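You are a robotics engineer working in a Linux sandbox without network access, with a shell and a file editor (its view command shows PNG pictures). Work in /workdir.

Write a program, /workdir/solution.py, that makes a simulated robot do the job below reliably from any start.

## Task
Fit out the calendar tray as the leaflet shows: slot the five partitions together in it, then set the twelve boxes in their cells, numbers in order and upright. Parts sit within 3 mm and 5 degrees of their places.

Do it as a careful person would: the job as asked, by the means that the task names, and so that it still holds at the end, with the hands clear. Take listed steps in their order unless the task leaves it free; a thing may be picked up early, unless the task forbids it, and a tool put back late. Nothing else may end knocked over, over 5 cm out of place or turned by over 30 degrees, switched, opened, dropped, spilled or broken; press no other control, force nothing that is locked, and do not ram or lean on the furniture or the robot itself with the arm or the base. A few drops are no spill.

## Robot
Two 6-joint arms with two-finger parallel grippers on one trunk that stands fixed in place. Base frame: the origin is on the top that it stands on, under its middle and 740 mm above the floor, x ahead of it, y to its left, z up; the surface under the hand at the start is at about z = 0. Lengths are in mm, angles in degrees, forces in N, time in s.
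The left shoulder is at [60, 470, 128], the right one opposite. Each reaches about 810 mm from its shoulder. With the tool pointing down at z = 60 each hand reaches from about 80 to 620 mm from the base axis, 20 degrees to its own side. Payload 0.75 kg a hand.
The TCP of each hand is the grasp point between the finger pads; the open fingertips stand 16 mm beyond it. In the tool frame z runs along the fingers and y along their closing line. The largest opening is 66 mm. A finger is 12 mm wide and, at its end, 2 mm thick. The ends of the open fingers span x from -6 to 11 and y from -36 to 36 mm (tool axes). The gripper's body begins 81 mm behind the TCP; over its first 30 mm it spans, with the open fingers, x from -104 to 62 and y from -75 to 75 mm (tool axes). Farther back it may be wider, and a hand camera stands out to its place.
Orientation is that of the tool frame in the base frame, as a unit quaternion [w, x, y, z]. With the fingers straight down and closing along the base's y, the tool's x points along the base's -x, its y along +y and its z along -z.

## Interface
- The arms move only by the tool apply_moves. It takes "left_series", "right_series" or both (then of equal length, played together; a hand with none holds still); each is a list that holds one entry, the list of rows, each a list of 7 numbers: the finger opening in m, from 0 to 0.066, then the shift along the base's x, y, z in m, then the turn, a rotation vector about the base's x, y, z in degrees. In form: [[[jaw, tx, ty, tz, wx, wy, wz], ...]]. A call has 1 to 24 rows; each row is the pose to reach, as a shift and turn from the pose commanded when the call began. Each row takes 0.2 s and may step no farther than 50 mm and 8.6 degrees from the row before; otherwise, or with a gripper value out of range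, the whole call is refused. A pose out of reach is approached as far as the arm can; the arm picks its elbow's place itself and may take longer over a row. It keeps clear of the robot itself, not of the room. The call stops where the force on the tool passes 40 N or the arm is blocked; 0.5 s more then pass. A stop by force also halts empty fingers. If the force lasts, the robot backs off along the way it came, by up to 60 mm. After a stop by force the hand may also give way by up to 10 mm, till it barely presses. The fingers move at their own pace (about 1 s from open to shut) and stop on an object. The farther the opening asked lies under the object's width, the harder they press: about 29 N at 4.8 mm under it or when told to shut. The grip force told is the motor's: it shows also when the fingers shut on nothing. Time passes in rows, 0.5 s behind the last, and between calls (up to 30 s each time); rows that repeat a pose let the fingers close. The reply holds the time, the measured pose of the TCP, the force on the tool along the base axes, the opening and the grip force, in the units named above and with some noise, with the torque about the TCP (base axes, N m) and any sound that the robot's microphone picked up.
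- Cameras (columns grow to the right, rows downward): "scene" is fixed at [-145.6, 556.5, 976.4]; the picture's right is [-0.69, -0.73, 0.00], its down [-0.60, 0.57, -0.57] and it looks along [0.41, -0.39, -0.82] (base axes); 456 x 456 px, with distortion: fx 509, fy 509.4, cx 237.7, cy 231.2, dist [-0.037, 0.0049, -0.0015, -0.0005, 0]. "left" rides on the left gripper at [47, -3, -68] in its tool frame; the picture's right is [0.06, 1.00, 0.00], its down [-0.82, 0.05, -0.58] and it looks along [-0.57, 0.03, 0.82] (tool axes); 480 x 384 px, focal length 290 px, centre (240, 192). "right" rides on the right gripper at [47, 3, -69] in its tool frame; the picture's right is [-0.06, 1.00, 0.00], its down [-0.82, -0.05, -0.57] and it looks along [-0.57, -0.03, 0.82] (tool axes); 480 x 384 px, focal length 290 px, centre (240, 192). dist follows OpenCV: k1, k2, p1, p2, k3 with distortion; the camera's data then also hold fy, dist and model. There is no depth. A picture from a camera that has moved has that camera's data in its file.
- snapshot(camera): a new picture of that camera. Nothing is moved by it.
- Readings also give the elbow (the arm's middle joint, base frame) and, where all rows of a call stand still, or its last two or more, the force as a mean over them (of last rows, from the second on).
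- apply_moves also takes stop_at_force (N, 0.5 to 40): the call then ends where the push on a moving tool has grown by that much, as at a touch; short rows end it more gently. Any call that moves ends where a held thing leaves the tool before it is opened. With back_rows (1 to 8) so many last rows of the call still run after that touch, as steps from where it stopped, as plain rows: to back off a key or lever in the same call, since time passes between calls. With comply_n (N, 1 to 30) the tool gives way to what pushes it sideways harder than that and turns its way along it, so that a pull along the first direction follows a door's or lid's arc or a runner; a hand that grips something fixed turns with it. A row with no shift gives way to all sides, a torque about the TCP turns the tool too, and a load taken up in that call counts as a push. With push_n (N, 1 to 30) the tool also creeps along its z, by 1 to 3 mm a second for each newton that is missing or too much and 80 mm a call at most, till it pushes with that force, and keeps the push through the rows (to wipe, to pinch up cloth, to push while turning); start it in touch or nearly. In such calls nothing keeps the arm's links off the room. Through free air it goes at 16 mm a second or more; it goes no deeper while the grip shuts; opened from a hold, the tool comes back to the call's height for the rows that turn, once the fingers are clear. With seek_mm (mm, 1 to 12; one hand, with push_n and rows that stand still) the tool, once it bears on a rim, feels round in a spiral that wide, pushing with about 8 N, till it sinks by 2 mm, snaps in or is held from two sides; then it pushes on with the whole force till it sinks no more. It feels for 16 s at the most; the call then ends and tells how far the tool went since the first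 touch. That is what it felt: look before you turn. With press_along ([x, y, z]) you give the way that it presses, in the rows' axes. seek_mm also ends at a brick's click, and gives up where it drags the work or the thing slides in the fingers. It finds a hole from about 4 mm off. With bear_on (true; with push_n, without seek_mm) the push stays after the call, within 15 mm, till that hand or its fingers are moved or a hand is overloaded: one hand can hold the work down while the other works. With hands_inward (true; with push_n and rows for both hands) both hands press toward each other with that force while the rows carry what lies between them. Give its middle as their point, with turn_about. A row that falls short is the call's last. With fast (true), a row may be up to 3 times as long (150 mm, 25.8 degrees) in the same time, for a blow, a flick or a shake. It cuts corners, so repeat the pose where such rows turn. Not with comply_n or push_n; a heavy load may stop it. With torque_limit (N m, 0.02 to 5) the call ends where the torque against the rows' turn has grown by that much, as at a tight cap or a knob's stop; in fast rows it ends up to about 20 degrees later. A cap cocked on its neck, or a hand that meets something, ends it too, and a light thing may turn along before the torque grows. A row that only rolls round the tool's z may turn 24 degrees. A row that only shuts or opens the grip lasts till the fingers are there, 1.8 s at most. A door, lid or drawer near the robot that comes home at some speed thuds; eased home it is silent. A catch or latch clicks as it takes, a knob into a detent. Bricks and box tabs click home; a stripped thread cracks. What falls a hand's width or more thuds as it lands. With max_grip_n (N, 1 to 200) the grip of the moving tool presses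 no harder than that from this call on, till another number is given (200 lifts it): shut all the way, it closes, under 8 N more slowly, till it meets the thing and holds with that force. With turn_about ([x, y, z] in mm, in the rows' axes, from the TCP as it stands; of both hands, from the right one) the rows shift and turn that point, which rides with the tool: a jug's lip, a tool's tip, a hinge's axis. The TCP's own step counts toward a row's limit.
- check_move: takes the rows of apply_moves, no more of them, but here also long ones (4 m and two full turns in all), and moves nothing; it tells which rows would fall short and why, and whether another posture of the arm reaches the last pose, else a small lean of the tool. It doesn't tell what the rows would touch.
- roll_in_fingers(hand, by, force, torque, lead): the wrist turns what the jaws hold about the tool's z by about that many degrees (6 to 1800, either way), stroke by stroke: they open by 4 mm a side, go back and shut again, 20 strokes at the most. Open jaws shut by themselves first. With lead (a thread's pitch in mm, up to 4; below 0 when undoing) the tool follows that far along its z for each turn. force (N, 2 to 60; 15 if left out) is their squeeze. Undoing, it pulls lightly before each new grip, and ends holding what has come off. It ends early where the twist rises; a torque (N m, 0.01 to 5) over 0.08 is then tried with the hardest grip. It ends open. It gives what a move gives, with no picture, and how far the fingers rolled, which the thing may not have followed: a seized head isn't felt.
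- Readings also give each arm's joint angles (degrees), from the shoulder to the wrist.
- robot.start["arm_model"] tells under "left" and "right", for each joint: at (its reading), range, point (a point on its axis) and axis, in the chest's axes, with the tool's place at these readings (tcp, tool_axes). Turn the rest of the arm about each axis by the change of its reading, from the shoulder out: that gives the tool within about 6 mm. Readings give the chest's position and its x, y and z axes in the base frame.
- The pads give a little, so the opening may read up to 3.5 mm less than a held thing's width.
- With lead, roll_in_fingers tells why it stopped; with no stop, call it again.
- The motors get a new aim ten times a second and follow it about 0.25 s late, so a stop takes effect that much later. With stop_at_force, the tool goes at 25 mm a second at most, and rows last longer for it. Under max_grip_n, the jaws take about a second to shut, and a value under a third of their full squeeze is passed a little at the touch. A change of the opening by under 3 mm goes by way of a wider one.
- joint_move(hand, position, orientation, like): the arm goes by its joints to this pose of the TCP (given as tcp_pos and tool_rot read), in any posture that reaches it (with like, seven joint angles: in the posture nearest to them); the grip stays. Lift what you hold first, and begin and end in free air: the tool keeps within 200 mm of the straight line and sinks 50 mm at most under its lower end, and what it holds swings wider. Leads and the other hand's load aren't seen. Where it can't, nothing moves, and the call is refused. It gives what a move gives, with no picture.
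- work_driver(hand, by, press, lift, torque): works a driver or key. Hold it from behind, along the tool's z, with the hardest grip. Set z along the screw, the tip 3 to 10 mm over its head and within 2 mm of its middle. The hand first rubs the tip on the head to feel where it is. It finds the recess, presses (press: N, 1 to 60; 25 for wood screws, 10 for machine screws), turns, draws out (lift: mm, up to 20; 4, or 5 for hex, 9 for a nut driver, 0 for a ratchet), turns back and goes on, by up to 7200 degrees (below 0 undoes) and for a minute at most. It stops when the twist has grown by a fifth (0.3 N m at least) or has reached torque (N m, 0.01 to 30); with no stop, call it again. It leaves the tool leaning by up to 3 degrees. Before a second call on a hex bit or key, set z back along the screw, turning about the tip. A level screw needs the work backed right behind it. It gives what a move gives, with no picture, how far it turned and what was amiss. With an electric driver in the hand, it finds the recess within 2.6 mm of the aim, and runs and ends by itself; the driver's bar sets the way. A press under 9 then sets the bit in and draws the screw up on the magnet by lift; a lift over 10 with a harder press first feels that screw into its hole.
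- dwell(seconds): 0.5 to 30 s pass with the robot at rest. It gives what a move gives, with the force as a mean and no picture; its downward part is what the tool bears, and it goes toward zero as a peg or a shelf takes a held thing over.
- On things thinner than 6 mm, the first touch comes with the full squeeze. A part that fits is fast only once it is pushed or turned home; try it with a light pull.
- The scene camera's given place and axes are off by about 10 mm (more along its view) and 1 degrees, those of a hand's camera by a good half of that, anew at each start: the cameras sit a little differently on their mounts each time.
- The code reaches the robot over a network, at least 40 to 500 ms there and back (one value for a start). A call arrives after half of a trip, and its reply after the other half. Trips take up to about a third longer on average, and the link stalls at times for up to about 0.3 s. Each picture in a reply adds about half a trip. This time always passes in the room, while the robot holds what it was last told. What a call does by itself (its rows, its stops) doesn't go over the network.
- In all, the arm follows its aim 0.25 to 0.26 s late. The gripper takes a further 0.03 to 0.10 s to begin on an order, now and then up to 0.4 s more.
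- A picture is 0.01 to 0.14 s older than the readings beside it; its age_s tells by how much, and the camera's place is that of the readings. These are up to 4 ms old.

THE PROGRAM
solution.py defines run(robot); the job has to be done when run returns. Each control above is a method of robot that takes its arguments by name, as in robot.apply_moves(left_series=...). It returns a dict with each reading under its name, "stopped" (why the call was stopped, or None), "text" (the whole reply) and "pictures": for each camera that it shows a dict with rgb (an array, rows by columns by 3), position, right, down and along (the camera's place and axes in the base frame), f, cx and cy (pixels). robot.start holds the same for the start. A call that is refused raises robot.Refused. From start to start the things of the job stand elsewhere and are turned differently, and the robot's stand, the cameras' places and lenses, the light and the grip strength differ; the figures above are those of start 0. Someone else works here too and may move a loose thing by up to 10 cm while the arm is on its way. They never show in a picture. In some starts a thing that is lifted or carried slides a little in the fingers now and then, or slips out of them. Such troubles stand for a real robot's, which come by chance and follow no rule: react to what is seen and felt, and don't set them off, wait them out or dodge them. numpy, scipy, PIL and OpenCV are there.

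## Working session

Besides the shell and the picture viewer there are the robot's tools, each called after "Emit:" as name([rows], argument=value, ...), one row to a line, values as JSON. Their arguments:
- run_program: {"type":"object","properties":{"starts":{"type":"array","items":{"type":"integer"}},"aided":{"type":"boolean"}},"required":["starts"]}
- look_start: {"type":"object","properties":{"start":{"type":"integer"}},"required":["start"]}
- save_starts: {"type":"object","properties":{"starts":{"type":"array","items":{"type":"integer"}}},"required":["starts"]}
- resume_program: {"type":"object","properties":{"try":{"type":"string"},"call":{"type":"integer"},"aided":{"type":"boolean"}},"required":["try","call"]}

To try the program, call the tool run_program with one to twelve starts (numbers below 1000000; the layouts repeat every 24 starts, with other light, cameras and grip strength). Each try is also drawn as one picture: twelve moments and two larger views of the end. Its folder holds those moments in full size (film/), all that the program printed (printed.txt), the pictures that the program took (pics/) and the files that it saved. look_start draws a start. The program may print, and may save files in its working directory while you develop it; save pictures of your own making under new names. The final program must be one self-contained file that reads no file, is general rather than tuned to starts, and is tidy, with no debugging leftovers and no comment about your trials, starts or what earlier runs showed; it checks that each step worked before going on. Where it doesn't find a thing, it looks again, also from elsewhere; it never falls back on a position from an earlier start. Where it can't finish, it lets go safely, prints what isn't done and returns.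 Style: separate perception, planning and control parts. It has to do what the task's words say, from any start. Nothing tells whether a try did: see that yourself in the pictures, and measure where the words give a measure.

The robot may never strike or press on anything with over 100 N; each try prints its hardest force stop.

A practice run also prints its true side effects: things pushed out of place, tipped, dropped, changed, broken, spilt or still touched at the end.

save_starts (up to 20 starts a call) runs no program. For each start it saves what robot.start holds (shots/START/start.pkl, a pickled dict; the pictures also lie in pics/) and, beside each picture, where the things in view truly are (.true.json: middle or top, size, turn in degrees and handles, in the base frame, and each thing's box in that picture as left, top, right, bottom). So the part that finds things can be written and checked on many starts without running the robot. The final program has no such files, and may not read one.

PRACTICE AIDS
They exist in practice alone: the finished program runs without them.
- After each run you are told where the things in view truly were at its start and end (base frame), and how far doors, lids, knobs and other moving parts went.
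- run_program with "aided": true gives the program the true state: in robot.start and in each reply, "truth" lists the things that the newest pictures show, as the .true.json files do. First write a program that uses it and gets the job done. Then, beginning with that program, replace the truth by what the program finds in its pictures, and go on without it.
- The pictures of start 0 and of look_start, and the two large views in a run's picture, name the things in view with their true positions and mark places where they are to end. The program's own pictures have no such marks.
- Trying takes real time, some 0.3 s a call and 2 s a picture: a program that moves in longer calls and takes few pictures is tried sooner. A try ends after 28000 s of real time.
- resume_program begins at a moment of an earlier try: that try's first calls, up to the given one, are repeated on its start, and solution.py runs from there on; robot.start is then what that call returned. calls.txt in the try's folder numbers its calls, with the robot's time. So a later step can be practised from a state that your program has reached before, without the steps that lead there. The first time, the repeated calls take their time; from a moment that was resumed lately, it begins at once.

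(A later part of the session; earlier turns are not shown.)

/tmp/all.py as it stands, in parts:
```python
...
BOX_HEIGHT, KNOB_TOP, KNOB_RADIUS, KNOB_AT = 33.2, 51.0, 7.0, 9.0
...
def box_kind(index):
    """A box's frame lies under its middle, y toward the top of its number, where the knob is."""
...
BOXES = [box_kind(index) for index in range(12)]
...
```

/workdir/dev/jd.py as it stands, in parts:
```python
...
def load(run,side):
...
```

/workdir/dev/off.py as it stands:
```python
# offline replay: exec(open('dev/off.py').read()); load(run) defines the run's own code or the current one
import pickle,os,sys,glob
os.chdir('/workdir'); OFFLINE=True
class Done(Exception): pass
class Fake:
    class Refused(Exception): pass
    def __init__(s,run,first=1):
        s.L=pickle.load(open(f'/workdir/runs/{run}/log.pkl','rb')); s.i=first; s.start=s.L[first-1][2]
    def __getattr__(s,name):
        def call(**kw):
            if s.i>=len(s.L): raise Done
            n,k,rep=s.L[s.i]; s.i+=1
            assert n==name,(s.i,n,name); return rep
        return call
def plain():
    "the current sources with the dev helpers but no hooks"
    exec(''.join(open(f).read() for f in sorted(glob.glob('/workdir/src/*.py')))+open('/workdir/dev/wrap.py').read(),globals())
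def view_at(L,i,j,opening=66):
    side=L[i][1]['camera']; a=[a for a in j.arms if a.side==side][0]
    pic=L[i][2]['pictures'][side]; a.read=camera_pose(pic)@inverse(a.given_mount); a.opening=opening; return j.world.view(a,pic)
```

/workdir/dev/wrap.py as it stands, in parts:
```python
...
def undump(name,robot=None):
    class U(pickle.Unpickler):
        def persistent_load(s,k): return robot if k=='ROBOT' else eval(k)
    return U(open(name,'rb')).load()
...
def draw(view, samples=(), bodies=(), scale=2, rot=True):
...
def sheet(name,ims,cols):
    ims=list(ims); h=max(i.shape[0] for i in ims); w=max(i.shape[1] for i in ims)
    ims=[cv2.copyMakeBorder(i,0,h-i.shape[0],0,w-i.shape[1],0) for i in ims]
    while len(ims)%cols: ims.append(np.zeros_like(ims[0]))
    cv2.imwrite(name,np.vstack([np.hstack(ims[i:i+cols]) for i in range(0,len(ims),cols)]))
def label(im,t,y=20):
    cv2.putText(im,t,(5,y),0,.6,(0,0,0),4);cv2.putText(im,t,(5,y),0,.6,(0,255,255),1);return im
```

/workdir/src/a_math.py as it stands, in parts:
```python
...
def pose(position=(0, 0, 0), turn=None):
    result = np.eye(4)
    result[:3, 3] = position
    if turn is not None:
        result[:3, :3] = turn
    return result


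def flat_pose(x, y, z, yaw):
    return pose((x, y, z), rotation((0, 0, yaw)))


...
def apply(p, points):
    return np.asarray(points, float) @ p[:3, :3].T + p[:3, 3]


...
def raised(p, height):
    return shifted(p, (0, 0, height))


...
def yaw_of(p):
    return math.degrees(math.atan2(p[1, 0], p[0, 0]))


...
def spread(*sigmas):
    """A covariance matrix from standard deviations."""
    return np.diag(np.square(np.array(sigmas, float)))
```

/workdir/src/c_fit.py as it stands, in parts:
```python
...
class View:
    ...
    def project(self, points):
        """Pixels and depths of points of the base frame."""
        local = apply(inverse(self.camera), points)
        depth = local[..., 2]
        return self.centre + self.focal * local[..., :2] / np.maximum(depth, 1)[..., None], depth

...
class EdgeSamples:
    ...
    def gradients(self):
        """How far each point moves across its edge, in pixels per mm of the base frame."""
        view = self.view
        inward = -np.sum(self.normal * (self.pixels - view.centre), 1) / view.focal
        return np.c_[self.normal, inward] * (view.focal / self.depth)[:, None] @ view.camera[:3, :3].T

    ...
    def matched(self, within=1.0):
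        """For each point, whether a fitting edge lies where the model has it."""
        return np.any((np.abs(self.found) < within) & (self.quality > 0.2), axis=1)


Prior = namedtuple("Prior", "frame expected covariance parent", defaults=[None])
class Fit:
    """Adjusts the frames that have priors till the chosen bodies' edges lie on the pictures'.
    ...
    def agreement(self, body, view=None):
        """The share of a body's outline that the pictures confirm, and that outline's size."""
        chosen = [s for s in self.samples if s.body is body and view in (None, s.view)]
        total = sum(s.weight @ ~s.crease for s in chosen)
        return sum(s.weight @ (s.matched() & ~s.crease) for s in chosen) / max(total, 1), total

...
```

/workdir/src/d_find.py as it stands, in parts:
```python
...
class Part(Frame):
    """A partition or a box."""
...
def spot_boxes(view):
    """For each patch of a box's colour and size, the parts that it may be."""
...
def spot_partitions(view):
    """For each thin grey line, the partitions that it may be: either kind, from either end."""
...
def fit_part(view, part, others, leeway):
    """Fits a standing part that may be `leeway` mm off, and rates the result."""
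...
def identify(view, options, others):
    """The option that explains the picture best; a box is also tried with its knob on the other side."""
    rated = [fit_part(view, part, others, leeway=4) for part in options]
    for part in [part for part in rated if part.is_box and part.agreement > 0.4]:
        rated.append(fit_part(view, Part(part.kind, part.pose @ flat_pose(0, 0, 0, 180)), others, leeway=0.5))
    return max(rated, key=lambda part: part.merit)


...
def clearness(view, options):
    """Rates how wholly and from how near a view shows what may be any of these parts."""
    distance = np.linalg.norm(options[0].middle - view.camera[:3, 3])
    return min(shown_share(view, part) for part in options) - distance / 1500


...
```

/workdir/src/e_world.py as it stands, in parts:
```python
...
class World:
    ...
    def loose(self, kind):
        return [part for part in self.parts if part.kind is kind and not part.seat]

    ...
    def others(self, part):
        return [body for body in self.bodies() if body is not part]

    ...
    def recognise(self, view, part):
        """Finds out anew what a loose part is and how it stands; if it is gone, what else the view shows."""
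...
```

```bash
cd /workdir; python - <<'E'
import re,glob,numpy as np,collections
np.set_printoptions(linewidth=200,suppress=True,precision=2)
D=collections.defaultdict(list)
V=lambda l,k:np.array(re.search(k+r' \[([^]]*)\]',l).group(1).split(),float)
for d in sorted(glob.glob('runs/018*')):
    z=[];zp=[]
    for l in open(d+'/dev.txt'):
        if '] seated' in l:
            k=l.split()[2]; v=V(l,'rel'); a=np.array(re.search(r' [26] \[([^]]*)\]',l).group(1).split(),float)
            D[k].append(np.r_[v,a[0],a[1]]); (z if k=='box' else zp).append(v[2])
            if k=='box': D['b'+l.split()[3]].append(np.r_[v,a[0],a[1]])
    print(d[-7:],np.round(np.median(z),1) if z else '',np.round(np.median(zp),1))
for k,v in D.items(): print(k,len(v),np.median(v,0),np.std(v,0))
E
```

```text
_start0 2.0 0.1
_start1 2.2 -0.0
start10 1.8 0.3
start11 1.8 0.2
start12 1.6 0.2
_start2 1.8 0.3
_start3 1.8 0.0
_start5  0.0
_start6 1.5 0.0
_start7 1.4 0.2
_start8 1.9 0.1
_start9 1.6 0.1
long 25 [ 0.21 -0.07  0.03 -0.03  0.04  0.03  0.98 79.23] [ 0.36  0.37  1.71  0.28  0.75  0.07  0.04 29.04]
short 41 [ 0.    0.18  0.13  0.11  0.02 -0.03  0.89 91.45] [ 0.26  0.29  0.14  0.3   0.1   0.1   0.07 18.14]
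box 151 [ 0.12  0.15  1.74 -0.1  -0.13  0.04  0.96 75.3 ] [ 0.63  0.61  0.68  0.72  0.84  0.36  0.06 21.5 ]
b1 17 [ 0.24  0.2   2.15  0.01 -0.51  0.    0.97 79.74] [ 0.57  0.47  0.82  0.74  1.05  0.42  0.05 27.94]
b2 10 [-0.06  0.23  1.47  0.27  0.42  0.04  0.95 84.41] [ 0.57  0.7   0.76  0.57  0.67  0.22  0.07 24.84]
b3 13 [ 0.06  0.24  1.7  -0.08 -0.4   0.09  0.96 75.28] [ 0.58  0.6   1.04  0.59  0.56  0.21  0.05 27.05]
b4 11 [-0.68 -0.12  1.18 -0.61  0.06  0.09  1.   73.73] [ 0.46  0.57  0.32  0.78  0.54  0.35  0.01 13.12]
b5 11 [ 0.66 -0.36  1.49 -0.59  0.06 -0.08  0.97 74.75] [0.57 0.72 0.35 0.56 0.82 0.39 0.02 5.83]
b6 18 [ 0.22 -0.22  1.69 -0.12 -0.36 -0.09  0.95 69.14] [ 0.44  0.5   0.58  0.94  0.56  0.23  0.03 23.87]
b7 11 [-0.11  0.15  1.88 -0.17  0.15  0.01  0.95 77.98] [ 0.61  0.66  0.5   0.99  0.65  0.61  0.09 14.07]
b8 13 [ 0.36  0.74  1.78 -0.03 -0.32  0.11  0.98 79.78] [ 0.45  0.66  0.41  0.53  1.11  0.18  0.03 18.8 ]
b9 13 [ 0.33  0.05  1.87 -0.02 -0.2   0.12  0.96 73.99] [ 0.51  0.57  0.91  0.57  0.89  0.23  0.05 22.29]
b10 11 [-0.37  0.36  1.82  0.14  0.62 -0.02  0.99 86.31] [ 0.54  0.61  0.22  0.49  0.6   0.25  0.1  15.58]
b11 10 [-0.09  0.31  1.81 -0.15 -0.36  0.09  0.95 73.56] [0.57 0.53 0.35 0.76 0.36 0.5  0.05 9.71]
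b12 13 [ 0.33  0.11  1.81  0.09  0.17  0.14  0.96 76.89] [ 0.65  0.5   0.41  0.58  0.72  0.41  0.04 18.98]
```

View /workdir/runs/018_start10/829seated2.png

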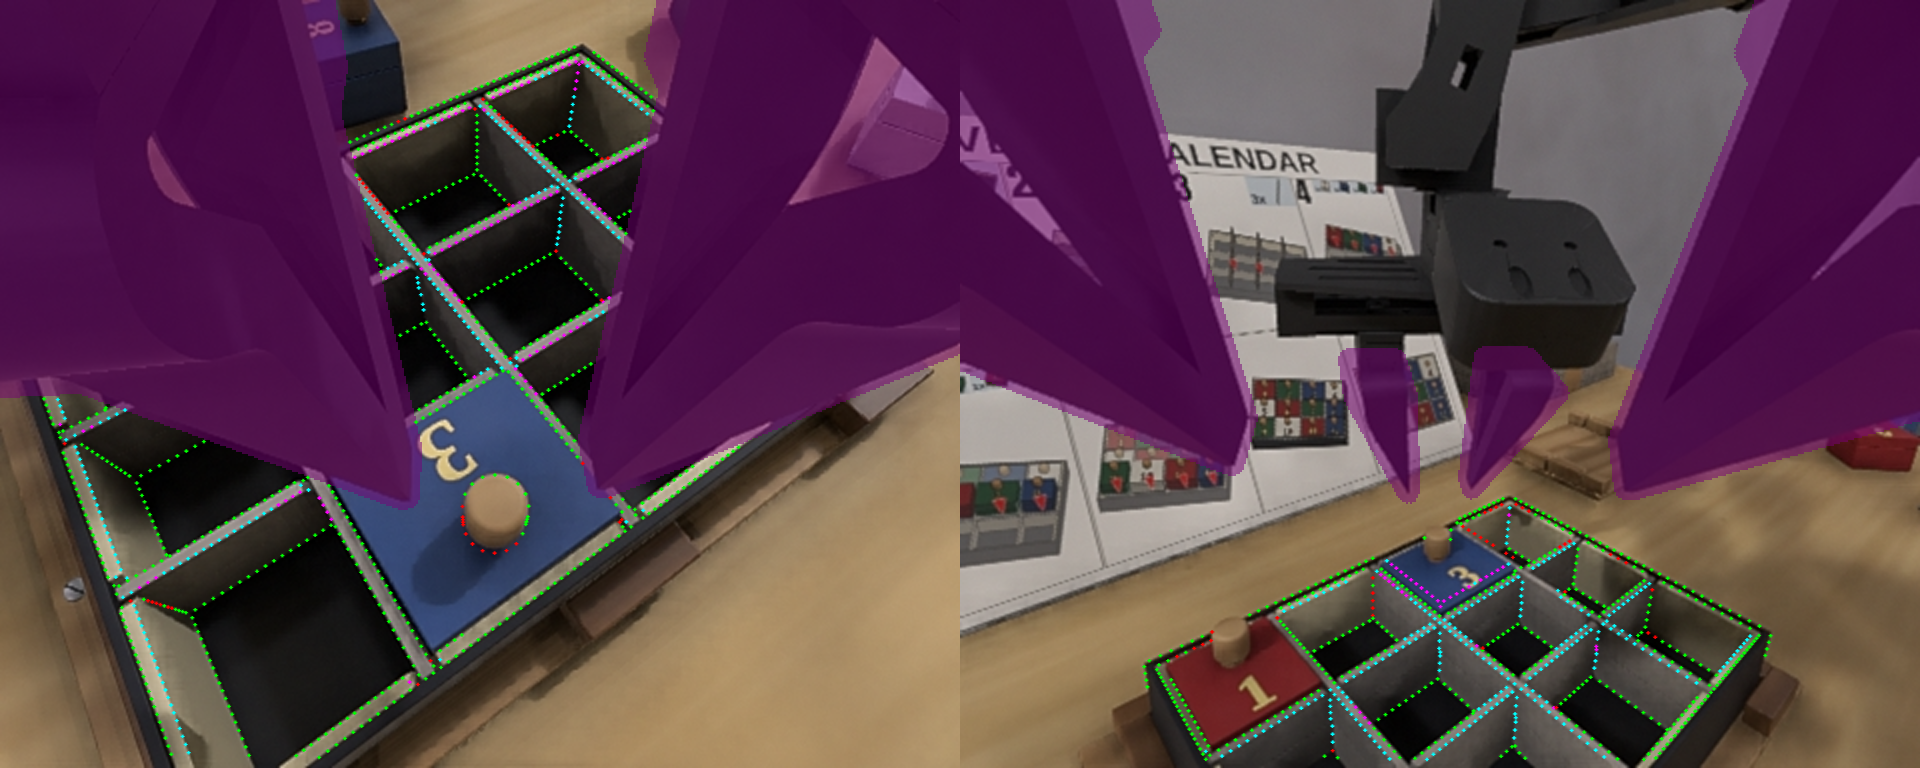

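```bash
cd /workdir; cat > dev/t28.py <<'E'
exec(open('/workdir/dev/off.py').read()); plain()
import re
def cases(run):
    L=pickle.load(open(f'runs/{run}/log.pkl','rb')); T=open(f'runs/{run}/dev.txt').read().split('\n')
    for l in T:
        m=re.match(r'\s*\[(\d+)\] recognise box (\d+) -> box (\d+) True',l)
        if m and m[2]==m[3]:
            n,k=int(m[1]),int(m[2])
            try: n0,j=undump(f'runs/{run}/ck{k+3}.pkl')
            except Exception: continue
            if n0>n: continue
            v=view_at(L,n,j); p=j.world.loose(BOXES[k-1])
            if p and j.world.recognise(v,p[0]): yield j,v,p[0]
if __name__=='__main__':
  ims=[]
  for j,v,p in itertools.islice(itertools.chain(cases('018_start1'),cases('018_start6')),0,24,2):
    c=v.project(apply(p.pose,(0,5,32)))[0]; S=7
    im=draw(v,(),[p],scale=S,rot=False); x,y=(c*S).astype(int); im=im[max(y-240,0):y+240,max(x-240,0):x+240][::-1,::-1]
    ims.append(np.ascontiguousarray(im)); print(p.kind.name,p.pose[2,3])
  sheet('view/knob.png',ims,4)
E
python dev/t28.py | tr '\n' ' '
```

```text
box 1 1.0183093937582368 box 4 1.2937181114528746 box 6 0.42757265063382743 box 8 -0.34869375501246147 box 10 0.5410013785723491 box 12 0.9194192444194049 box 2 0.30666370014388983 box 4 0.5489164850067718 box 6 -0.04062941979593884 box 8 0.44088678411316623 box 10 0.958621457049019 box 12 0.8605958834577686 
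```

View /workdir/view/knob.png

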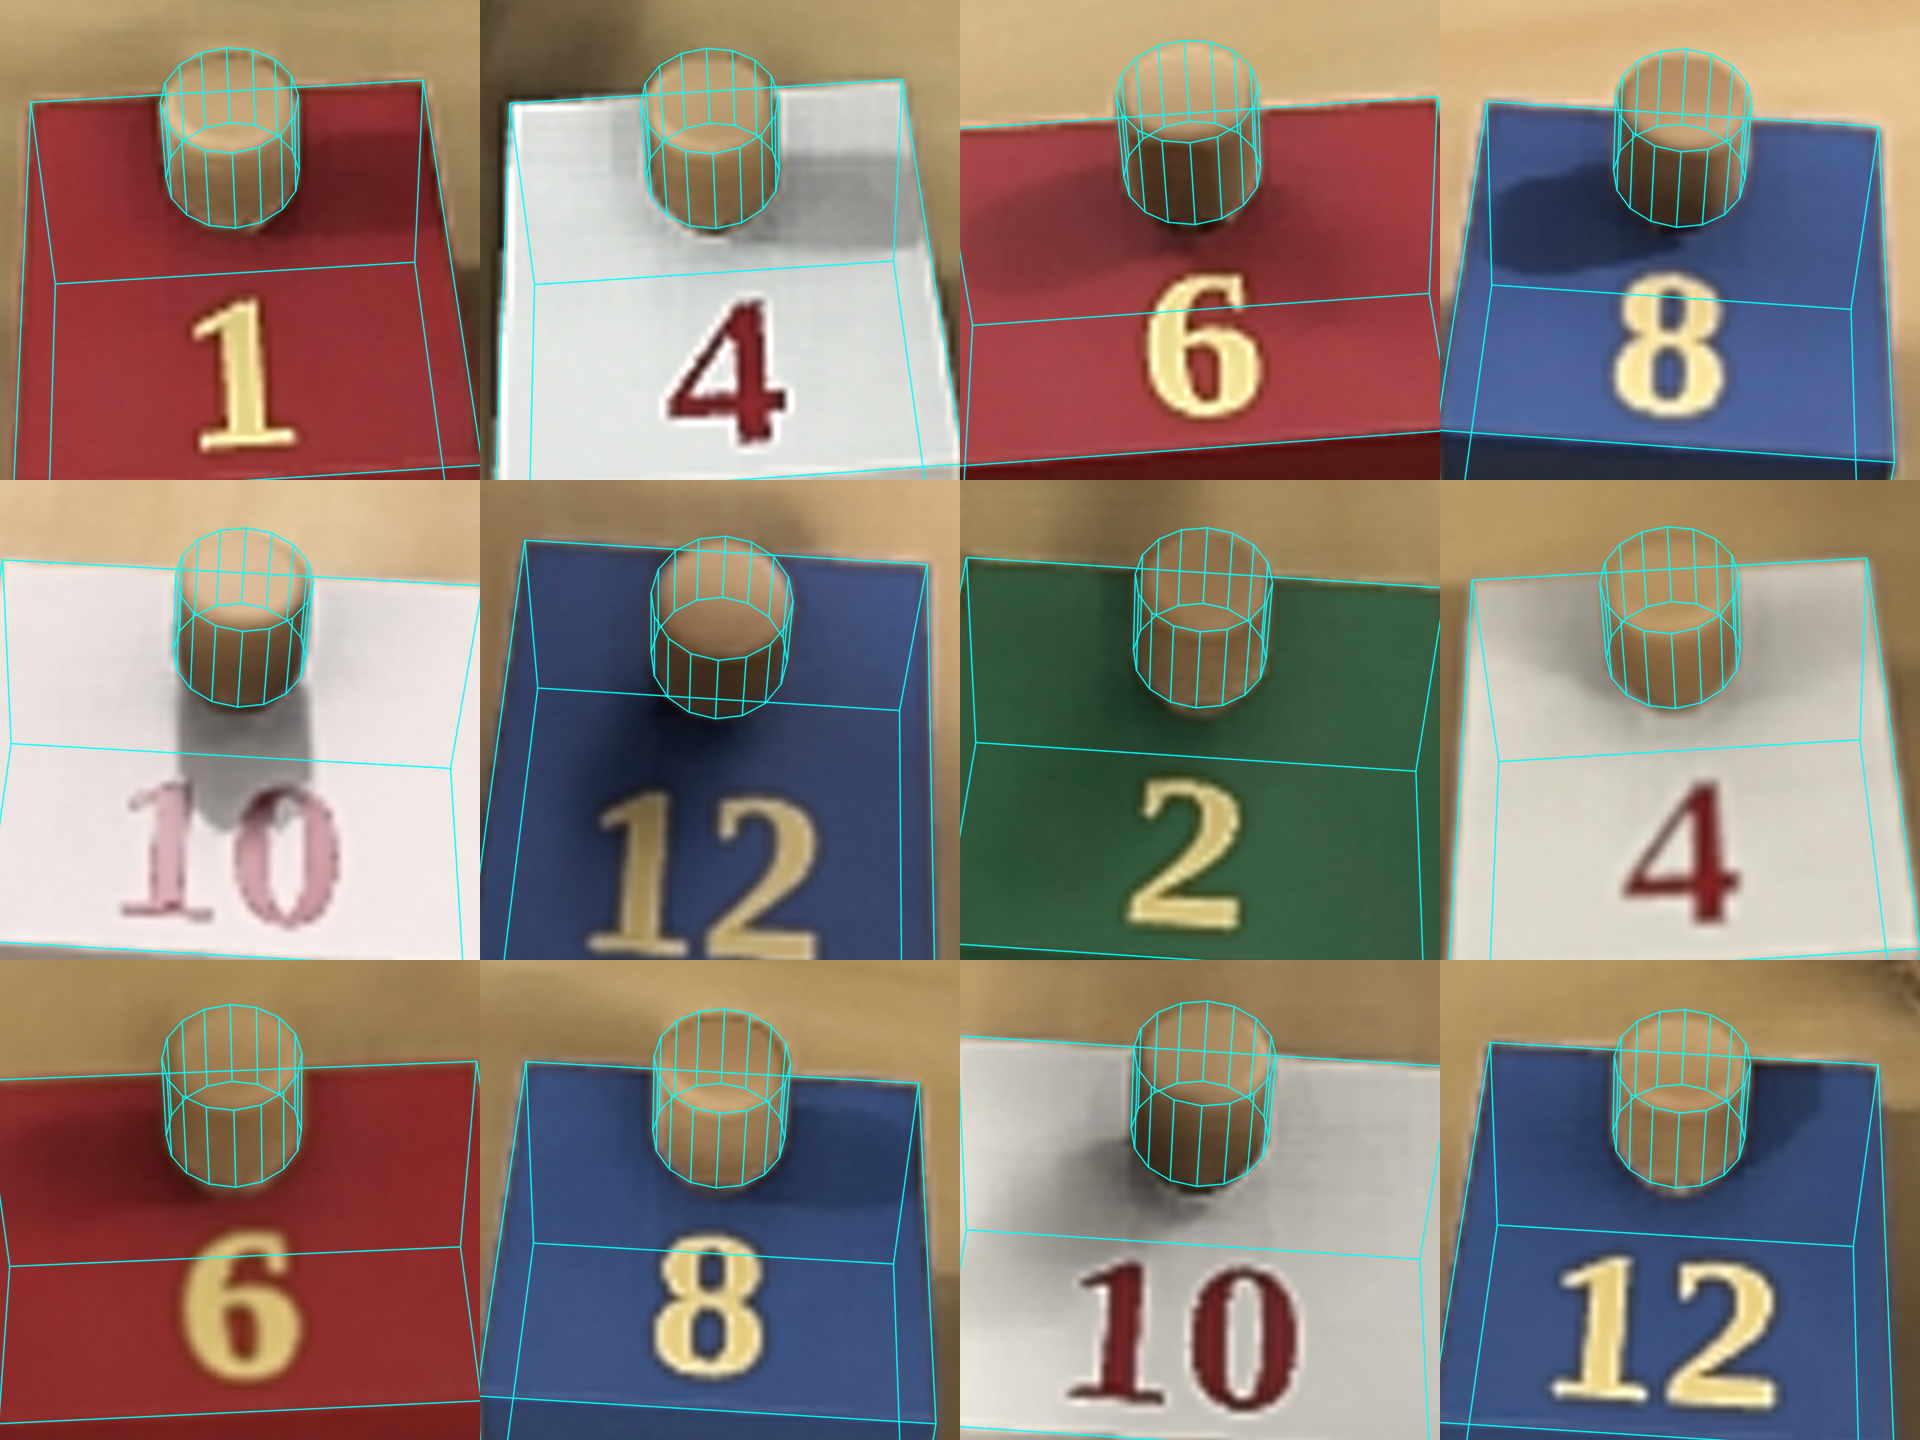

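```bash
cd /workdir; cat > dev/t29.py <<'E'
__name__='x'
exec(open('/workdir/dev/t28.py').read())
C=list(itertools.chain(cases('018_start1'),cases('018_start6'),cases('018_start9')))
for H in (32,33.2,34,35,36):
    BOX_HEIGHT=H; KNOB_TOP=H+17.8; out=[]
    for j,v,p in C:
        k=box_kind(BOXES.index(p.kind)); q=Part(k,raised(p.pose,33.2-H)); sc=[q,*j.world.others(p)]
        f=Fit([(v,q,sc)],[Prior(q,q.pose,spread(2,2,3,.3,.3,2))]).run(4); s=f.samples[0]
        best=np.take_along_axis(s.found,np.argmin(np.abs(s.found)+9*(s.quality<.2),1)[:,None],1)[:,0]
        g=s.gradients()[:,2]; foot=(s.points[:,2]<.1)&(np.abs(best)<2.5)&(np.abs(g)>.3)
        out.append((f.agreement(q)[0],q.pose[2,3],np.median(best[foot]/g[foot]) if foot.any() else np.nan,np.sqrt(np.mean(best[s.matched()]**2))))
    print(H,np.nanmedian(out,0).round(3),np.nanmean(out,0).round(3))
E
python dev/t29.py 2>&1 | tail; cat > dev/t30.py <<'E'
exec(open('/workdir/dev/off.py').read()); plain()
ims=[]
for run,xy in (('018_start7',(270,506)),('018_start10',(231,152)),('018_start11',(502,241))):
    L=pickle.load(open(f'runs/{run}/log.pkl','rb')); n,j=undump(f'runs/{run}/ck_survey.pkl')
    p=min(j.world.parts,key=lambda p:np.linalg.norm(p.pose[:2,3]-xy))
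    V=[view_at(L,i,j) for i in range(1,n+1) if L[i][0]=='snapshot'][:14]
    V.sort(key=lambda v:-clearness(v,[p]))
    for v in V[:3]:
        c=v.project(p.middle)[0]; S=3
        im=draw(v,(),[p],scale=S,rot=False); im=cv2.copyMakeBorder(im,300,300,300,300,0); x,y=(c*S).astype(int)+300; im=im[max(y-200,0):y+200,max(x-280,0):x+280][::-1,::-1]
        ims.append(label(np.ascontiguousarray(im),f'{p.kind.name} {clearness(v,[p]):.2f}'))
sheet('view/mis.png',ims,3)
E
python dev/t30.py
```

```text
32 [ 0.99  2.49 -0.18  0.18] [ 0.98  2.31 -0.19  0.19]
33.2 [1.   0.79 0.17 0.19] [0.99 0.57 0.16 0.19]
34 [ 1.   -0.37  0.45  0.3 ] [ 0.99 -0.58  0.43  0.29]
35 [ 0.99 -1.89  0.88  0.48] [ 0.98 -2.03  0.85  0.46]
36 [ 0.94 -3.17  1.27  0.63] [ 0.94 -3.37  1.26  0.59]
```

View /workdir/view/mis.png

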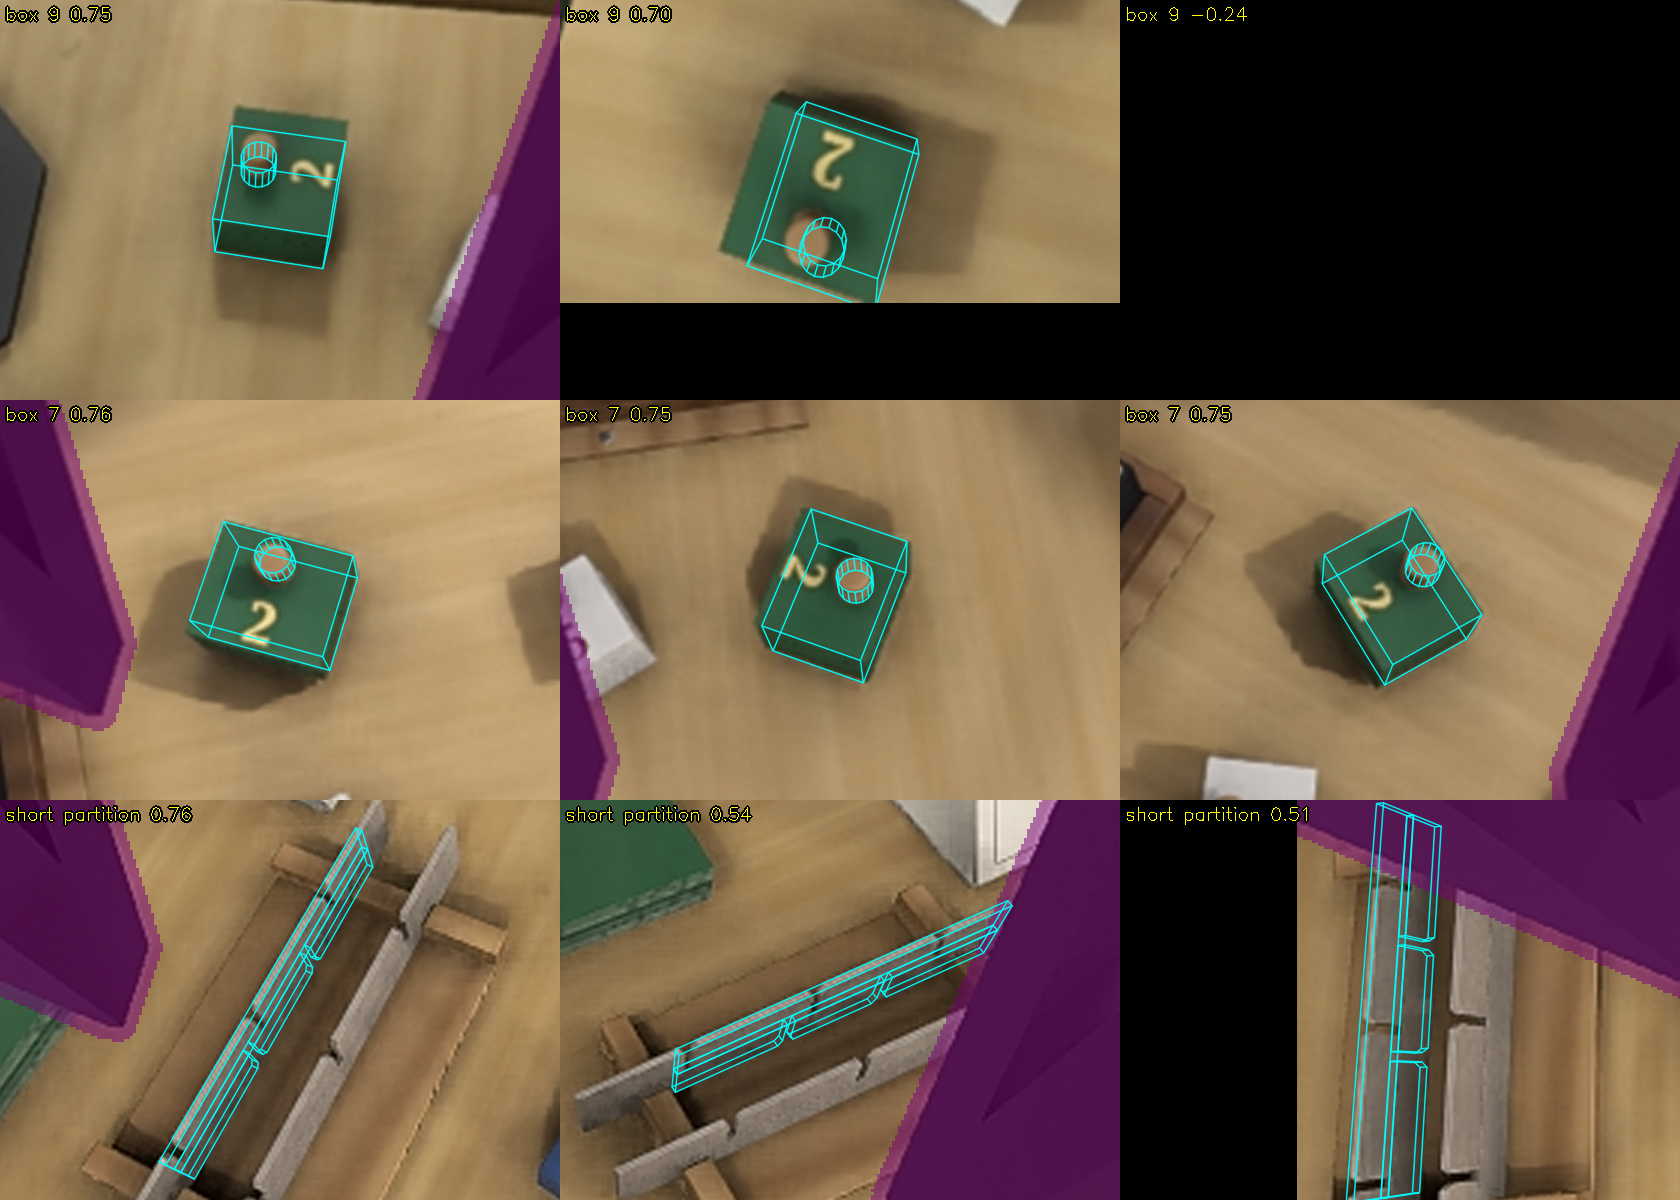

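```bash
cd /workdir; cat > dev/t31.py <<'E'
exec(open('/workdir/dev/off.py').read()); plain()
for run,xy in (('018_start7',(270,506)),('018_start10',(231,152)),('018_start11',(502,241))):
    L=pickle.load(open(f'runs/{run}/log.pkl','rb')); n,j=undump(f'runs/{run}/ck_survey.pkl')
    p=min(j.world.parts,key=lambda p:np.linalg.norm(p.pose[:2,3]-xy))
    V=[view_at(L,i,j) for i in range(1,n+1) if L[i][0]=='snapshot'][:14]
    S=[(v,o) for v in V for o in (*spot_boxes(v),*spot_partitions(v)) if np.linalg.norm(o[-1].pose[:2,3]-xy)<(25 if p.is_box else 90) and o[0].is_box==p.is_box and (p.is_box or abs(o[-1].pose[0,3]-xy[0])<12)]
    S.sort(key=lambda s:-clearness(*s)); print(run,len(S))
    for v,o in S[:2]:
        print(' clear',round(clearness(v,o),2))
        for q in o:
            a=q.pose[:2,3].copy(); fit_part(v,q,j.world.others(p),4); s=f'   {q.kind.name} {a.round()} -> {q.pose[:3,3].round()} {yaw_of(q.pose):.0f} ag {q.agreement:.2f} merit {q.merit:.0f}'
            if q.is_box:
                r=fit_part(v,Part(q.kind,q.pose@flat_pose(0,0,0,180)),j.world.others(p),.5); s+=f' | flip {r.agreement:.2f} {r.merit:.0f}'
            print(s)
E
python dev/t31.py
```

```text
018_start7 3
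 clear 0.75
   box 2 [263. 491.] -> [262. 488.  -0.] 87 ag 0.32 merit 0 | flip 0.34 0
   box 2 [263. 491.] -> [265. 491.  -0.] 180 ag 0.18 merit 0 | flip 0.19 2
   box 7 [263. 491.] -> [259. 487.  -1.] 91 ag 0.24 merit 0 | flip 0.24 0
   box 7 [263. 491.] -> [265. 500.   1.] 178 ag 0.47 merit 2 | flip 0.50 22
   box 9 [263. 491.] -> [262. 501.   1.] 88 ag 0.72 merit 669 | flip 0.71 141
   box 9 [263. 491.] -> [260. 483.  -1.] -176 ag 0.26 merit 0 | flip 0.25 0
 clear 0.74
   box 2 [263. 503.] -> [263. 506.   1.] 88 ag 0.98 merit 2072 | flip 0.98 271
   box 2 [263. 503.] -> [265. 504.  -0.] 178 ag 0.48 merit 10 | flip 0.50 8
   box 7 [263. 503.] -> [259. 507.   0.] 88 ag 0.71 merit 827 | flip 0.73 100
   box 7 [263. 503.] -> [265. 501.  -1.] 178 ag 0.47 merit 2 | flip 0.50 25
   box 9 [263. 503.] -> [262. 501.   0.] 88 ag 0.71 merit 653 | flip 0.72 153
   box 9 [263. 503.] -> [260. 504.   0.] 178 ag 0.50 merit 16 | flip 0.53 72
018_start10 10
 clear 0.76
   box 2 [240. 165.] -> [238. 162.  -0.] 61 ag 0.29 merit 8 | flip 0.27 3
   box 2 [240. 165.] -> [242. 163.  -0.] 150 ag 0.19 merit 2 | flip 0.17 0
   box 7 [240. 165.] -> [237. 163.   2.] 60 ag 0.32 merit 6 | flip 0.36 2
   box 7 [240. 165.] -> [239. 157.  -0.] 151 ag 0.49 merit 22 | flip 0.46 0
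   box 9 [240. 165.] -> [236. 158.  -0.] 61 ag 0.56 merit 222 | flip 0.56 82
   box 9 [240. 165.] -> [238. 166.   0.] 151 ag 0.34 merit 18 | flip 0.34 0
 clear 0.76
   box 2 [234. 153.] -> [234. 153.   0.] 61 ag 0.86 merit 1464 | flip 0.86 278
   box 2 [234. 153.] -> [236. 150.   2.] 151 ag 0.66 merit 0 | flip 0.64 44
   box 7 [234. 153.] -> [232. 154.   2.] 61 ag 0.91 merit 1472 | flip 0.92 189
   box 7 [234. 153.] -> [239. 157.  -1.] 151 ag 0.49 merit 23 | flip 0.46 0
   box 9 [234. 153.] -> [236. 158.  -0.] 61 ag 0.56 merit 223 | flip 0.56 78
   box 9 [234. 153.] -> [231. 152.   2.] 152 ag 0.85 merit 3 | flip 0.85 164
018_start11 7
 clear 0.76
   long partition [496. 256.] -> [503. 247.   5.] 90 ag 0.80 merit 1792
   long partition [496. 194.] -> [503. 198.   5.] 90 ag 0.70 merit 942
   short partition [496. 224.] -> [503. 222.   5.] 90 ag 0.87 merit 1711
   short partition [496. 226.] -> [503. 230.   5.] 90 ag 0.91 merit 1868
 clear 0.76
   long partition [502. 247.] -> [504. 243.   4.] 90 ag 0.84 merit 2146
   long partition [502. 241.] -> [504. 243.   4.] 90 ag 0.84 merit 2147
   short partition [501. 215.] -> [503. 213.   5.] 90 ag 0.89 merit 1770
   short partition [502. 272.] -> [503. 274.   5.] 90 ag 0.92 merit 1954
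```

```bash
cd /workdir; cat > dev/t32.py <<'E'
__name__='x'
exec(open('/workdir/dev/t28.py').read())
import multiprocessing as mp
def one(run):
    out=[]
    for j,v,p in cases(run):
        R={}
        for kind in BOXES:
            if kind.colour==p.kind.colour:
                b=identify(v,[Part(kind,p.pose@flat_pose(0,0,0,t)) for t in (0,90)],j.world.others(p)); R[kind]=(b.merit,b.agreement)
        m,a=R.pop(p.kind); k2=max(R,key=lambda k:R[k][0]); m2,a2=R[k2]
        out.append((m2/m,m2/max(a2,.01)/(m/a),a,a2,BOXES.index(p.kind)+1,BOXES.index(k2)+1))
    return out
import concurrent.futures,subprocess
A=np.array(sum((one(f'018_start{s}') for s in (0,1,2,3,6,7,8,9,10,12)),[]))
print(len(A)); print(A[np.argsort(-A[:,0])][:14]); print(np.percentile(A[:,:4],(0,5,50,95,100),axis=0))
E
time python dev/t32.py 2>&1 | tail -24
```

```text
116
[[ 0.72  0.85  1.    0.84  5.    4.  ]
 [ 0.71  0.85  1.    0.84  5.    4.  ]
 [ 0.71  0.85  0.98  0.82  5.    4.  ]
 [ 0.71  0.83  1.    0.85  5.    4.  ]
 [ 0.69  0.82  0.9   0.75  5.    4.  ]
 [ 0.68  0.81  1.    0.84  8.   12.  ]
 [ 0.67  0.81  0.97  0.81  5.    4.  ]
 [ 0.66  0.79  0.97  0.8   8.   12.  ]
 [ 0.66  0.78  0.96  0.81  5.    4.  ]
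 [ 0.65  0.79  1.    0.82  8.   12.  ]
 [ 0.65  0.79  1.    0.82  5.    4.  ]
 [ 0.65  0.79  1.    0.82  8.   12.  ]
 [ 0.64  0.8   0.97  0.79  5.    4.  ]
 [ 0.64  0.78  1.    0.82  8.   12.  ]]
[[0.11 0.18 0.9  0.57]
 [0.15 0.24 0.95 0.59]
 [0.47 0.59 0.99 0.77]
 [0.67 0.81 1.   0.84]
 [0.72 0.85 1.   0.86]]
real	1m16.243s
user	2m22.192s
sys	0m0.859s
```

```bash
cd /workdir; grep -n -B6 -m1 "TROUBLE box 11" runs/018_start8/dev.txt | cut -c1-200; echo; n=$(grep -n -m1 "INSERT FAILED" runs/018_start7/dev.txt | cut -d: -f1); sed -n "$((n-6)),$((n+24))p" runs/018_start7/dev.txt | cut -c1-190; echo;  n=$(grep -n -m1 "INSERT FAILED" runs/018_start8/dev.txt | cut -d: -f1); sed -n "$((n-8)),$((n+22))p" runs/018_start8/dev.txt | cut -c1-190
```

```text
469-   [534] r at [ 629.8 -302.6   70.6] miss [-0.31  0.21 -4.15  0.09  0.39 -0.03] F [3 1 4] 31.9
470-   [535] r at [ 629.6 -302.6   61.8] miss [-0.56  0.2  -2.94  0.09  0.39  0.03] F [-1  0  1] 31.9
471-   [536] r at [ 630.5 -302.6   57.7] miss [ 0.3   0.19 -0.04  0.04  0.22  0.14] F [ 2 -1  2] 31.9
472-   [537] r at [ 630.  -303.    56.3] miss [-0.2  -0.21 -1.44 -0.12  0.26  0.13] F [ 0 -1  0] 12.3
473-   [538] r at [ 631.7 -303.    68.9] miss [ 1.75  0.01  2.6   0.13 -0.47  0.03] F [ 3  1 -3] 12.3
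474-   [539] r at [ 631.  -303.3   94. ] miss [ 1.19 -0.23  1.7  -0.01 -0.43 -0.15] F [ 0  0 -4] 12.3
475:[539] TROUBLE box 11 there is no free way

   [878] r at [151.   -7.7  98.4] miss [ 0.68  1.28 -1.05  0.24 -0.07 -0.07] F [ 0  0 -4] 12.5
   [880] r at [377.9 -74.1 133.3] miss [ -1.47  -0.77 -10.86  -0.54   0.44  -0.31] F [4 5 1] 12.5 rel [ 0.55 -1.02 66.35  4.34  4.67 -0.31]
   [881] l at [459.3  57.2 188.2] miss [ 1.7   0.59  5.15 -0.32 -1.24  0.39] F [10 -6  4] 66.0
   [882] r at [381.5 -73.4 132.5] miss [ 2.17 -0.21  3.68  0.61 -0.49 -0.01] F [2 2 3] 12.5 rel [-1.2   3.44 65.82  5.27  5.81  0.  ]
  [884] follow 3 [  0.85  89.53   0.95 215.2    0.88  45.25   0.76 204.28] slid [-0.88 -0.46  0.73  0.42  1.27 -0.39] rel [-1.62  3.17 66.19  5.39  7.11 -0.47]
   [885] r at [380.4 -70.6 126.5] miss [ 0.36  1.74  7.85  0.82 -0.51 -0.  ] F [0 1 3] 12.5 rel [-3.42  1.61 59.97  5.28  6.03 -0.01]
  [885] INSERT FAILED something is in the way
   [886] r at [381.4 -68.2 142.1] miss [ 0.98  2.49  5.89  0.71 -0.34  0.28] F [ 0  0 -4] 12.5 rel [-6.63  2.86 75.68  5.61  6.75  0.26]
   [887] r at [387.7 -62.7 142.1] miss [ 0.71  1.47 13.03  1.15 -0.73 -0.09] F [ 8 10  3] 12.5 rel [-1.92  0.48 74.92 -4.05 -4.05 -0.06]
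  [887] INSERT FAILED something is in the way
   [888] r at [389.6 -61.8 144. ] miss [ 1.91  0.85  5.91  0.71 -0.44  0.03] F [ 9 13  4] 12.5 rel [-3.49  2.79 76.78 -3.61 -3.35 -0.02]
   [889] r at [379.1 -72.  127.9] miss [-0.97  0.43 -0.76  0.01  0.07  0.33] F [3 4 2] 12.5 rel [-1.23 -0.22 61.22  4.69  5.22  0.32]
  [891] follow 3 [  0.87  91.47   0.96 250.05   0.86  41.01   0.77 202.62] slid [-0.56  0.15 -0.16  0.43  1.05  0.19] rel [-1.83  0.03 61.19  4.92  6.31  0.44]
   [892] r at [380.5 -71.4 126.1] miss [ 0.5   0.74  7.15  0.5  -0.55 -0.07] F [0 2 3] 12.5 rel [-2.11  1.8  59.24  5.32  5.71 -0.05]
  [892] INSERT FAILED something is in the way
   [893] r at [383.  -68.8 143. ] miss [ 2.48  2.69  6.9   0.63 -0.31 -0.09] F [ 1  2 -3] 12.5 rel [-5.46  4.56 76.24  5.64  6.33 -0.16]
   [894] r at [382.9 -68.9 144.3] miss [ 2.38  2.59  7.84  0.71 -0.46 -0.23] F [ 1  1 -3] 12.5 rel [-5.47  4.59 77.57  5.79  6.41 -0.29]
   [895] r at [388.9 -63.7 145. ] miss [ 1.9   0.22 15.68  1.39 -0.93 -0.21] F [ 8 10  3] 12.5 rel [-0.93  1.85 77.57 -3.86 -3.81 -0.18]
  [895] INSERT FAILED something is in the way
   [896] r at [390.3 -62.1 145.9] miss [ 1.42  1.51  7.57  0.81 -0.5  -0.32] F [10 12  2] 12.5 rel [-3.38  3.68 78.41 -3.38 -2.98 -0.49]
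   [897] r at [380.3 -70.9 131.4] miss [ 0.28  1.33  2.45  0.14 -0.09  0.04] F [2 2 2] 12.5 rel [-2.31  1.18 64.45  4.86  5.35  0.03]
  [899] follow 3 [  0.88  90.59   0.97 241.51   0.86  43.75   0.81 203.46] slid [ 0.04 -0.02  0.   -0.01 -0.1  -0.13] rel [-2.03  1.05 64.7   4.77  5.29 -0.11]
   [900] r at [379.6 -71.3 121.2] miss [-0.65  0.74  2.25  0.05 -0.22  0.16] F [1 2 2] 12.5 rel [-1.65  0.35 54.25  4.99  5.27  0.17]
   [901] r at [379.1 -71.6 111.5] miss [-1.13  0.36  2.55  0.27 -0.28  0.31] F [1 3 2] 12.5 rel [-1.46 -0.09 44.59  5.04  5.49  0.31]
   [903] r at [384.6 -67.7  89.3] miss [ 1.01 -0.21  3.76  0.63 -0.26 -0.38] F [-7 -8 -2] 12.5 rel [-0.46  1.22 21.79  0.26  0.64 -0.37]
   [904] r at [383.9 -68.1  80.6] miss [ 0.34 -0.69  3.06  0.67 -0.14 -0.23] F [1 3 3] 12.5 rel [ 0.01  0.44 13.1   0.14  0.67 -0.22]
   [905] r at [383.9 -68.2  70.5] miss [ 0.37 -0.89  3.97  0.68 -0.13 -0.32] F [1 1 3] 12.5 rel [ 0.19  0.47  3.    0.13  0.68 -0.31]
   [906] r at [384.1 -68.2  70. ] miss [ 0.2   0.   -0.5   0.03  0.1  -0.15] F [3 5 0] 32.5 rel [ 0.15  0.57  2.51  0.03  0.72 -0.46]
   [907] r at [385.7 -67.6  84. ] miss [ 1.57  0.69  3.99  0.67 -0.56  0.02] F [ 2  2 -2] 32.5
   [908] r at [386.1 -67.9 110.5] miss [ 1.9   0.65  4.48  0.58 -0.44 -0.15] F [ 0  1 -4] 32.5
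  [910] seated box 4 2 [  1.    52.46   0.82 228.97   0.93  11.41   0.72 211.19] rel [-0.09 -0.08  1.09 -1.09  0.62  0.69] sits True

   [58] l at [345.6 -35.1 113. ] miss [-0.49  1.26  3.75 -0.92  0.44 -0.44] F [  6 -10   1] 2.3 rel [ 0.09 -0.72 82.19 -0.45 -3.59 -0.4 ]
   [59] r at [ 220.9 -115.7  178.9] miss [ 0.17 -1.12 -2.62 -0.15  0.08 -0.51] F [1 0 3] 65.7
   [60] l at [347.2 -36.6  90.8] miss [ 1.15 -0.35 -4.71  0.45  0.25  0.12] F [ 1 -2  2] 2.3 rel [ 1.06  1.04 59.95 -0.25 -2.18  0.11]
  [62] follow 3 [  0.91  78.93   0.99 189.33   0.89  90.16   1.   221.1 ] slid [-0.97 -0.15 -0.46 -0.09  0.06  0.02] rel [ 0.49  1.24 58.87 -0.34 -1.99  0.13]
   [63] l at [347.2 -37.   78.4] miss [ 1.2  -0.03 -7.76  0.34  0.23  0.34] F [ 2 -4  2] 2.3 rel [ 0.81  1.11 46.9  -0.23 -2.28  0.36]
   [64] l at [345.7 -35.8  67.9] miss [-0.27  1.11 -8.26  0.59  0.28 -0.07] F [ 3 -6  0] 2.3 rel [-0.42 -0.4  36.41 -0.29 -2.05 -0.06]
   [65] l at [346.8 -38.8  61.1] miss [ 0.83 -1.66 10.01 -1.27 -0.42  0.06] F [-5 12  1] 2.3 rel [ 2.15  1.06 29.49  0.43 -1.27  0.08]
  [67] follow 3 [  0.8   59.59   0.93 164.28   0.86  98.93   0.98 195.41] slid [ 0.23  0.07  0.2  -0.05 -0.55  0.03] rel [ 1.77  0.77 29.32  0.13 -1.62  0.07]
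  [67] INSERT FAILED it has caught on an edge
   [68] l at [347.9 -41.   78.6] miss [ 0.83 -1.85  7.53 -0.48 -0.21 -0.  ] F [ 1  0 -3] 2.3 rel [ 3.77  1.71 46.8   0.34 -2.11  0.04]
   [69] l at [347.5 -41.  107.5] miss [ 0.39 -1.66  5.66 -0.65 -0.36  0.19] F [-5 10 -2] 2.3 rel [ 3.65  1.35 75.66  0.5  -2.26  0.26]
   [70] l at [346.2 -40.3 107.1] miss [-0.27 -1.61 11.   -0.65 -0.42  0.33] F [ 5 -8  0] 2.3 rel [ 0.89 -0.04 75.47  0.44  2.01  0.3 ]
  [70] INSERT FAILED something is in the way
   [71] l at [346.3 -40.9 107.7] miss [ 0.09 -0.65  6.14 -0.25 -0.08 -0.03] F [ 5 -9  1] 2.3 rel [ 1.59  0.1  76.04  0.53  1.76  0.23]
   [72] l at [346.6 -39.1 103.2] miss [ 0.23 -1.2   6.84 -0.23 -0.25  0.19] F [  7 -13   1] 2.3 rel [ 2.11  0.35 71.39  0.26 -2.84  0.15]
  [74] follow 3 [  0.83  62.62   0.99 176.32   0.95  71.07   0.98 288.87] slid [-0.09 -0.05  0.18  0.05 -0.33 -0.08] rel [ 2.23  0.59 71.64  0.35 -3.02  0.17]
   [75] l at [345.2 -38.   87.5] miss [-1.1   0.06  1.42 -0.34  0.18  0.01] F [-1  2  1] 2.3 rel [ 0.99 -1.17 56.05 -0.18 -2.97  0.02]
   [76] l at [346.4 -37.7  76.2] miss [ 0.12  0.3   0.11 -0.18  0.02  0.09] F [ 0 -2  2] 2.3 rel [ 0.68  0.11 44.71 -0.02 -2.81  0.1 ]
   [77] l at [347.2 -37.9  58.1] miss [ 0.87  0.33  7.11 -0.5  -0.1   0.14] F [-9 16  3] 2.3 rel [-0.13  0.92 26.67  0.11 -0.5   0.14]
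  [79] follow 3 [  0.8   58.2    0.94 151.28   0.92  97.51   0.97 202.84] slid [-0.08  0.21 -0.53 -0.08 -0.77  0.16] rel [ 0.18  1.04 25.9  -0.13 -1.02  0.14]
  [79] INSERT FAILED it has caught on an edge
   [80] l at [348.4 -40.8  72.5] miss [ 1.1  -2.15  4.62 -0.5  -0.51  0.05] F [ 0  2 -4] 2.3 rel [ 2.48  2.4  40.4   0.4  -1.51  0.18]
   [81] l at [347.8 -40.5 104.8] miss [ 0.49 -1.63  2.78 -0.25 -0.44 -0.2 ] F [-7 11 -3] 2.3 rel [ 1.87  1.73 72.73  0.31 -1.27 -0.07]
   [82] l at [346.1 -39.   99.3] miss [-0.07 -0.25  2.63 -0.37 -0.08  0.13] F [  7 -14   1] 2.3 rel [ 1.29 -0.02 67.2   0.09 -2.99  0.14]
  [84] follow 3 [  0.86  57.67   0.98 202.88   0.95  73.04   1.   249.36] slid [ 0.35 -0.16  0.51  0.06 -0.27 -0.13] rel [ 2.    0.17 67.84  0.22 -3.1  -0.01]
   [85] l at [346.3 -38.5  83.1] miss [-0.27  0.25 -2.99  0.14  0.25 -0.12] F [ 0 -1  1] 2.3 rel [ 0.61 -0.39 51.67 -0.25 -2.51 -0.11]
   [86] l at [347.4 -39.1  78. ] miss [ 0.85 -0.42  1.9   0.05  0.   -0.04] F [ 1 -2  3] 2.3 rel [ 1.26  0.83 46.52 -0.01 -2.58 -0.06]
   [87] l at [347.  -38.4  55.6] miss [ 0.39  0.52  4.63 -0.27  0.04  0.01] F [-8 16  1] 2.3 rel [-0.4   0.36 24.22 -0.04 -0.28  0.  ]
   [88] l at [346.3 -38.5  42.4] miss [-0.3   0.37  1.02  0.05 -0.12  0.08] F [ 2 -2  2] 2.3 rel [-0.41 -0.25 11.    0.12  0.06  0.09]
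   [89] l at [346.4 -38.2  31.8] miss [-0.19  0.63  1.41  0.05 -0.13  0.15] F [ 2 -2  4] 2.3 rel [-0.66 -0.13  0.39  0.13  0.07  0.15]
   [90] l at [346.4 -38.7  33.7] miss [ 0.   -0.5   1.9  -0.08 -0.08  0.  ] F [-4  6 -2] 18.4 rel [-0.15 -0.09  2.27  0.21 -0.01  0.14]
```

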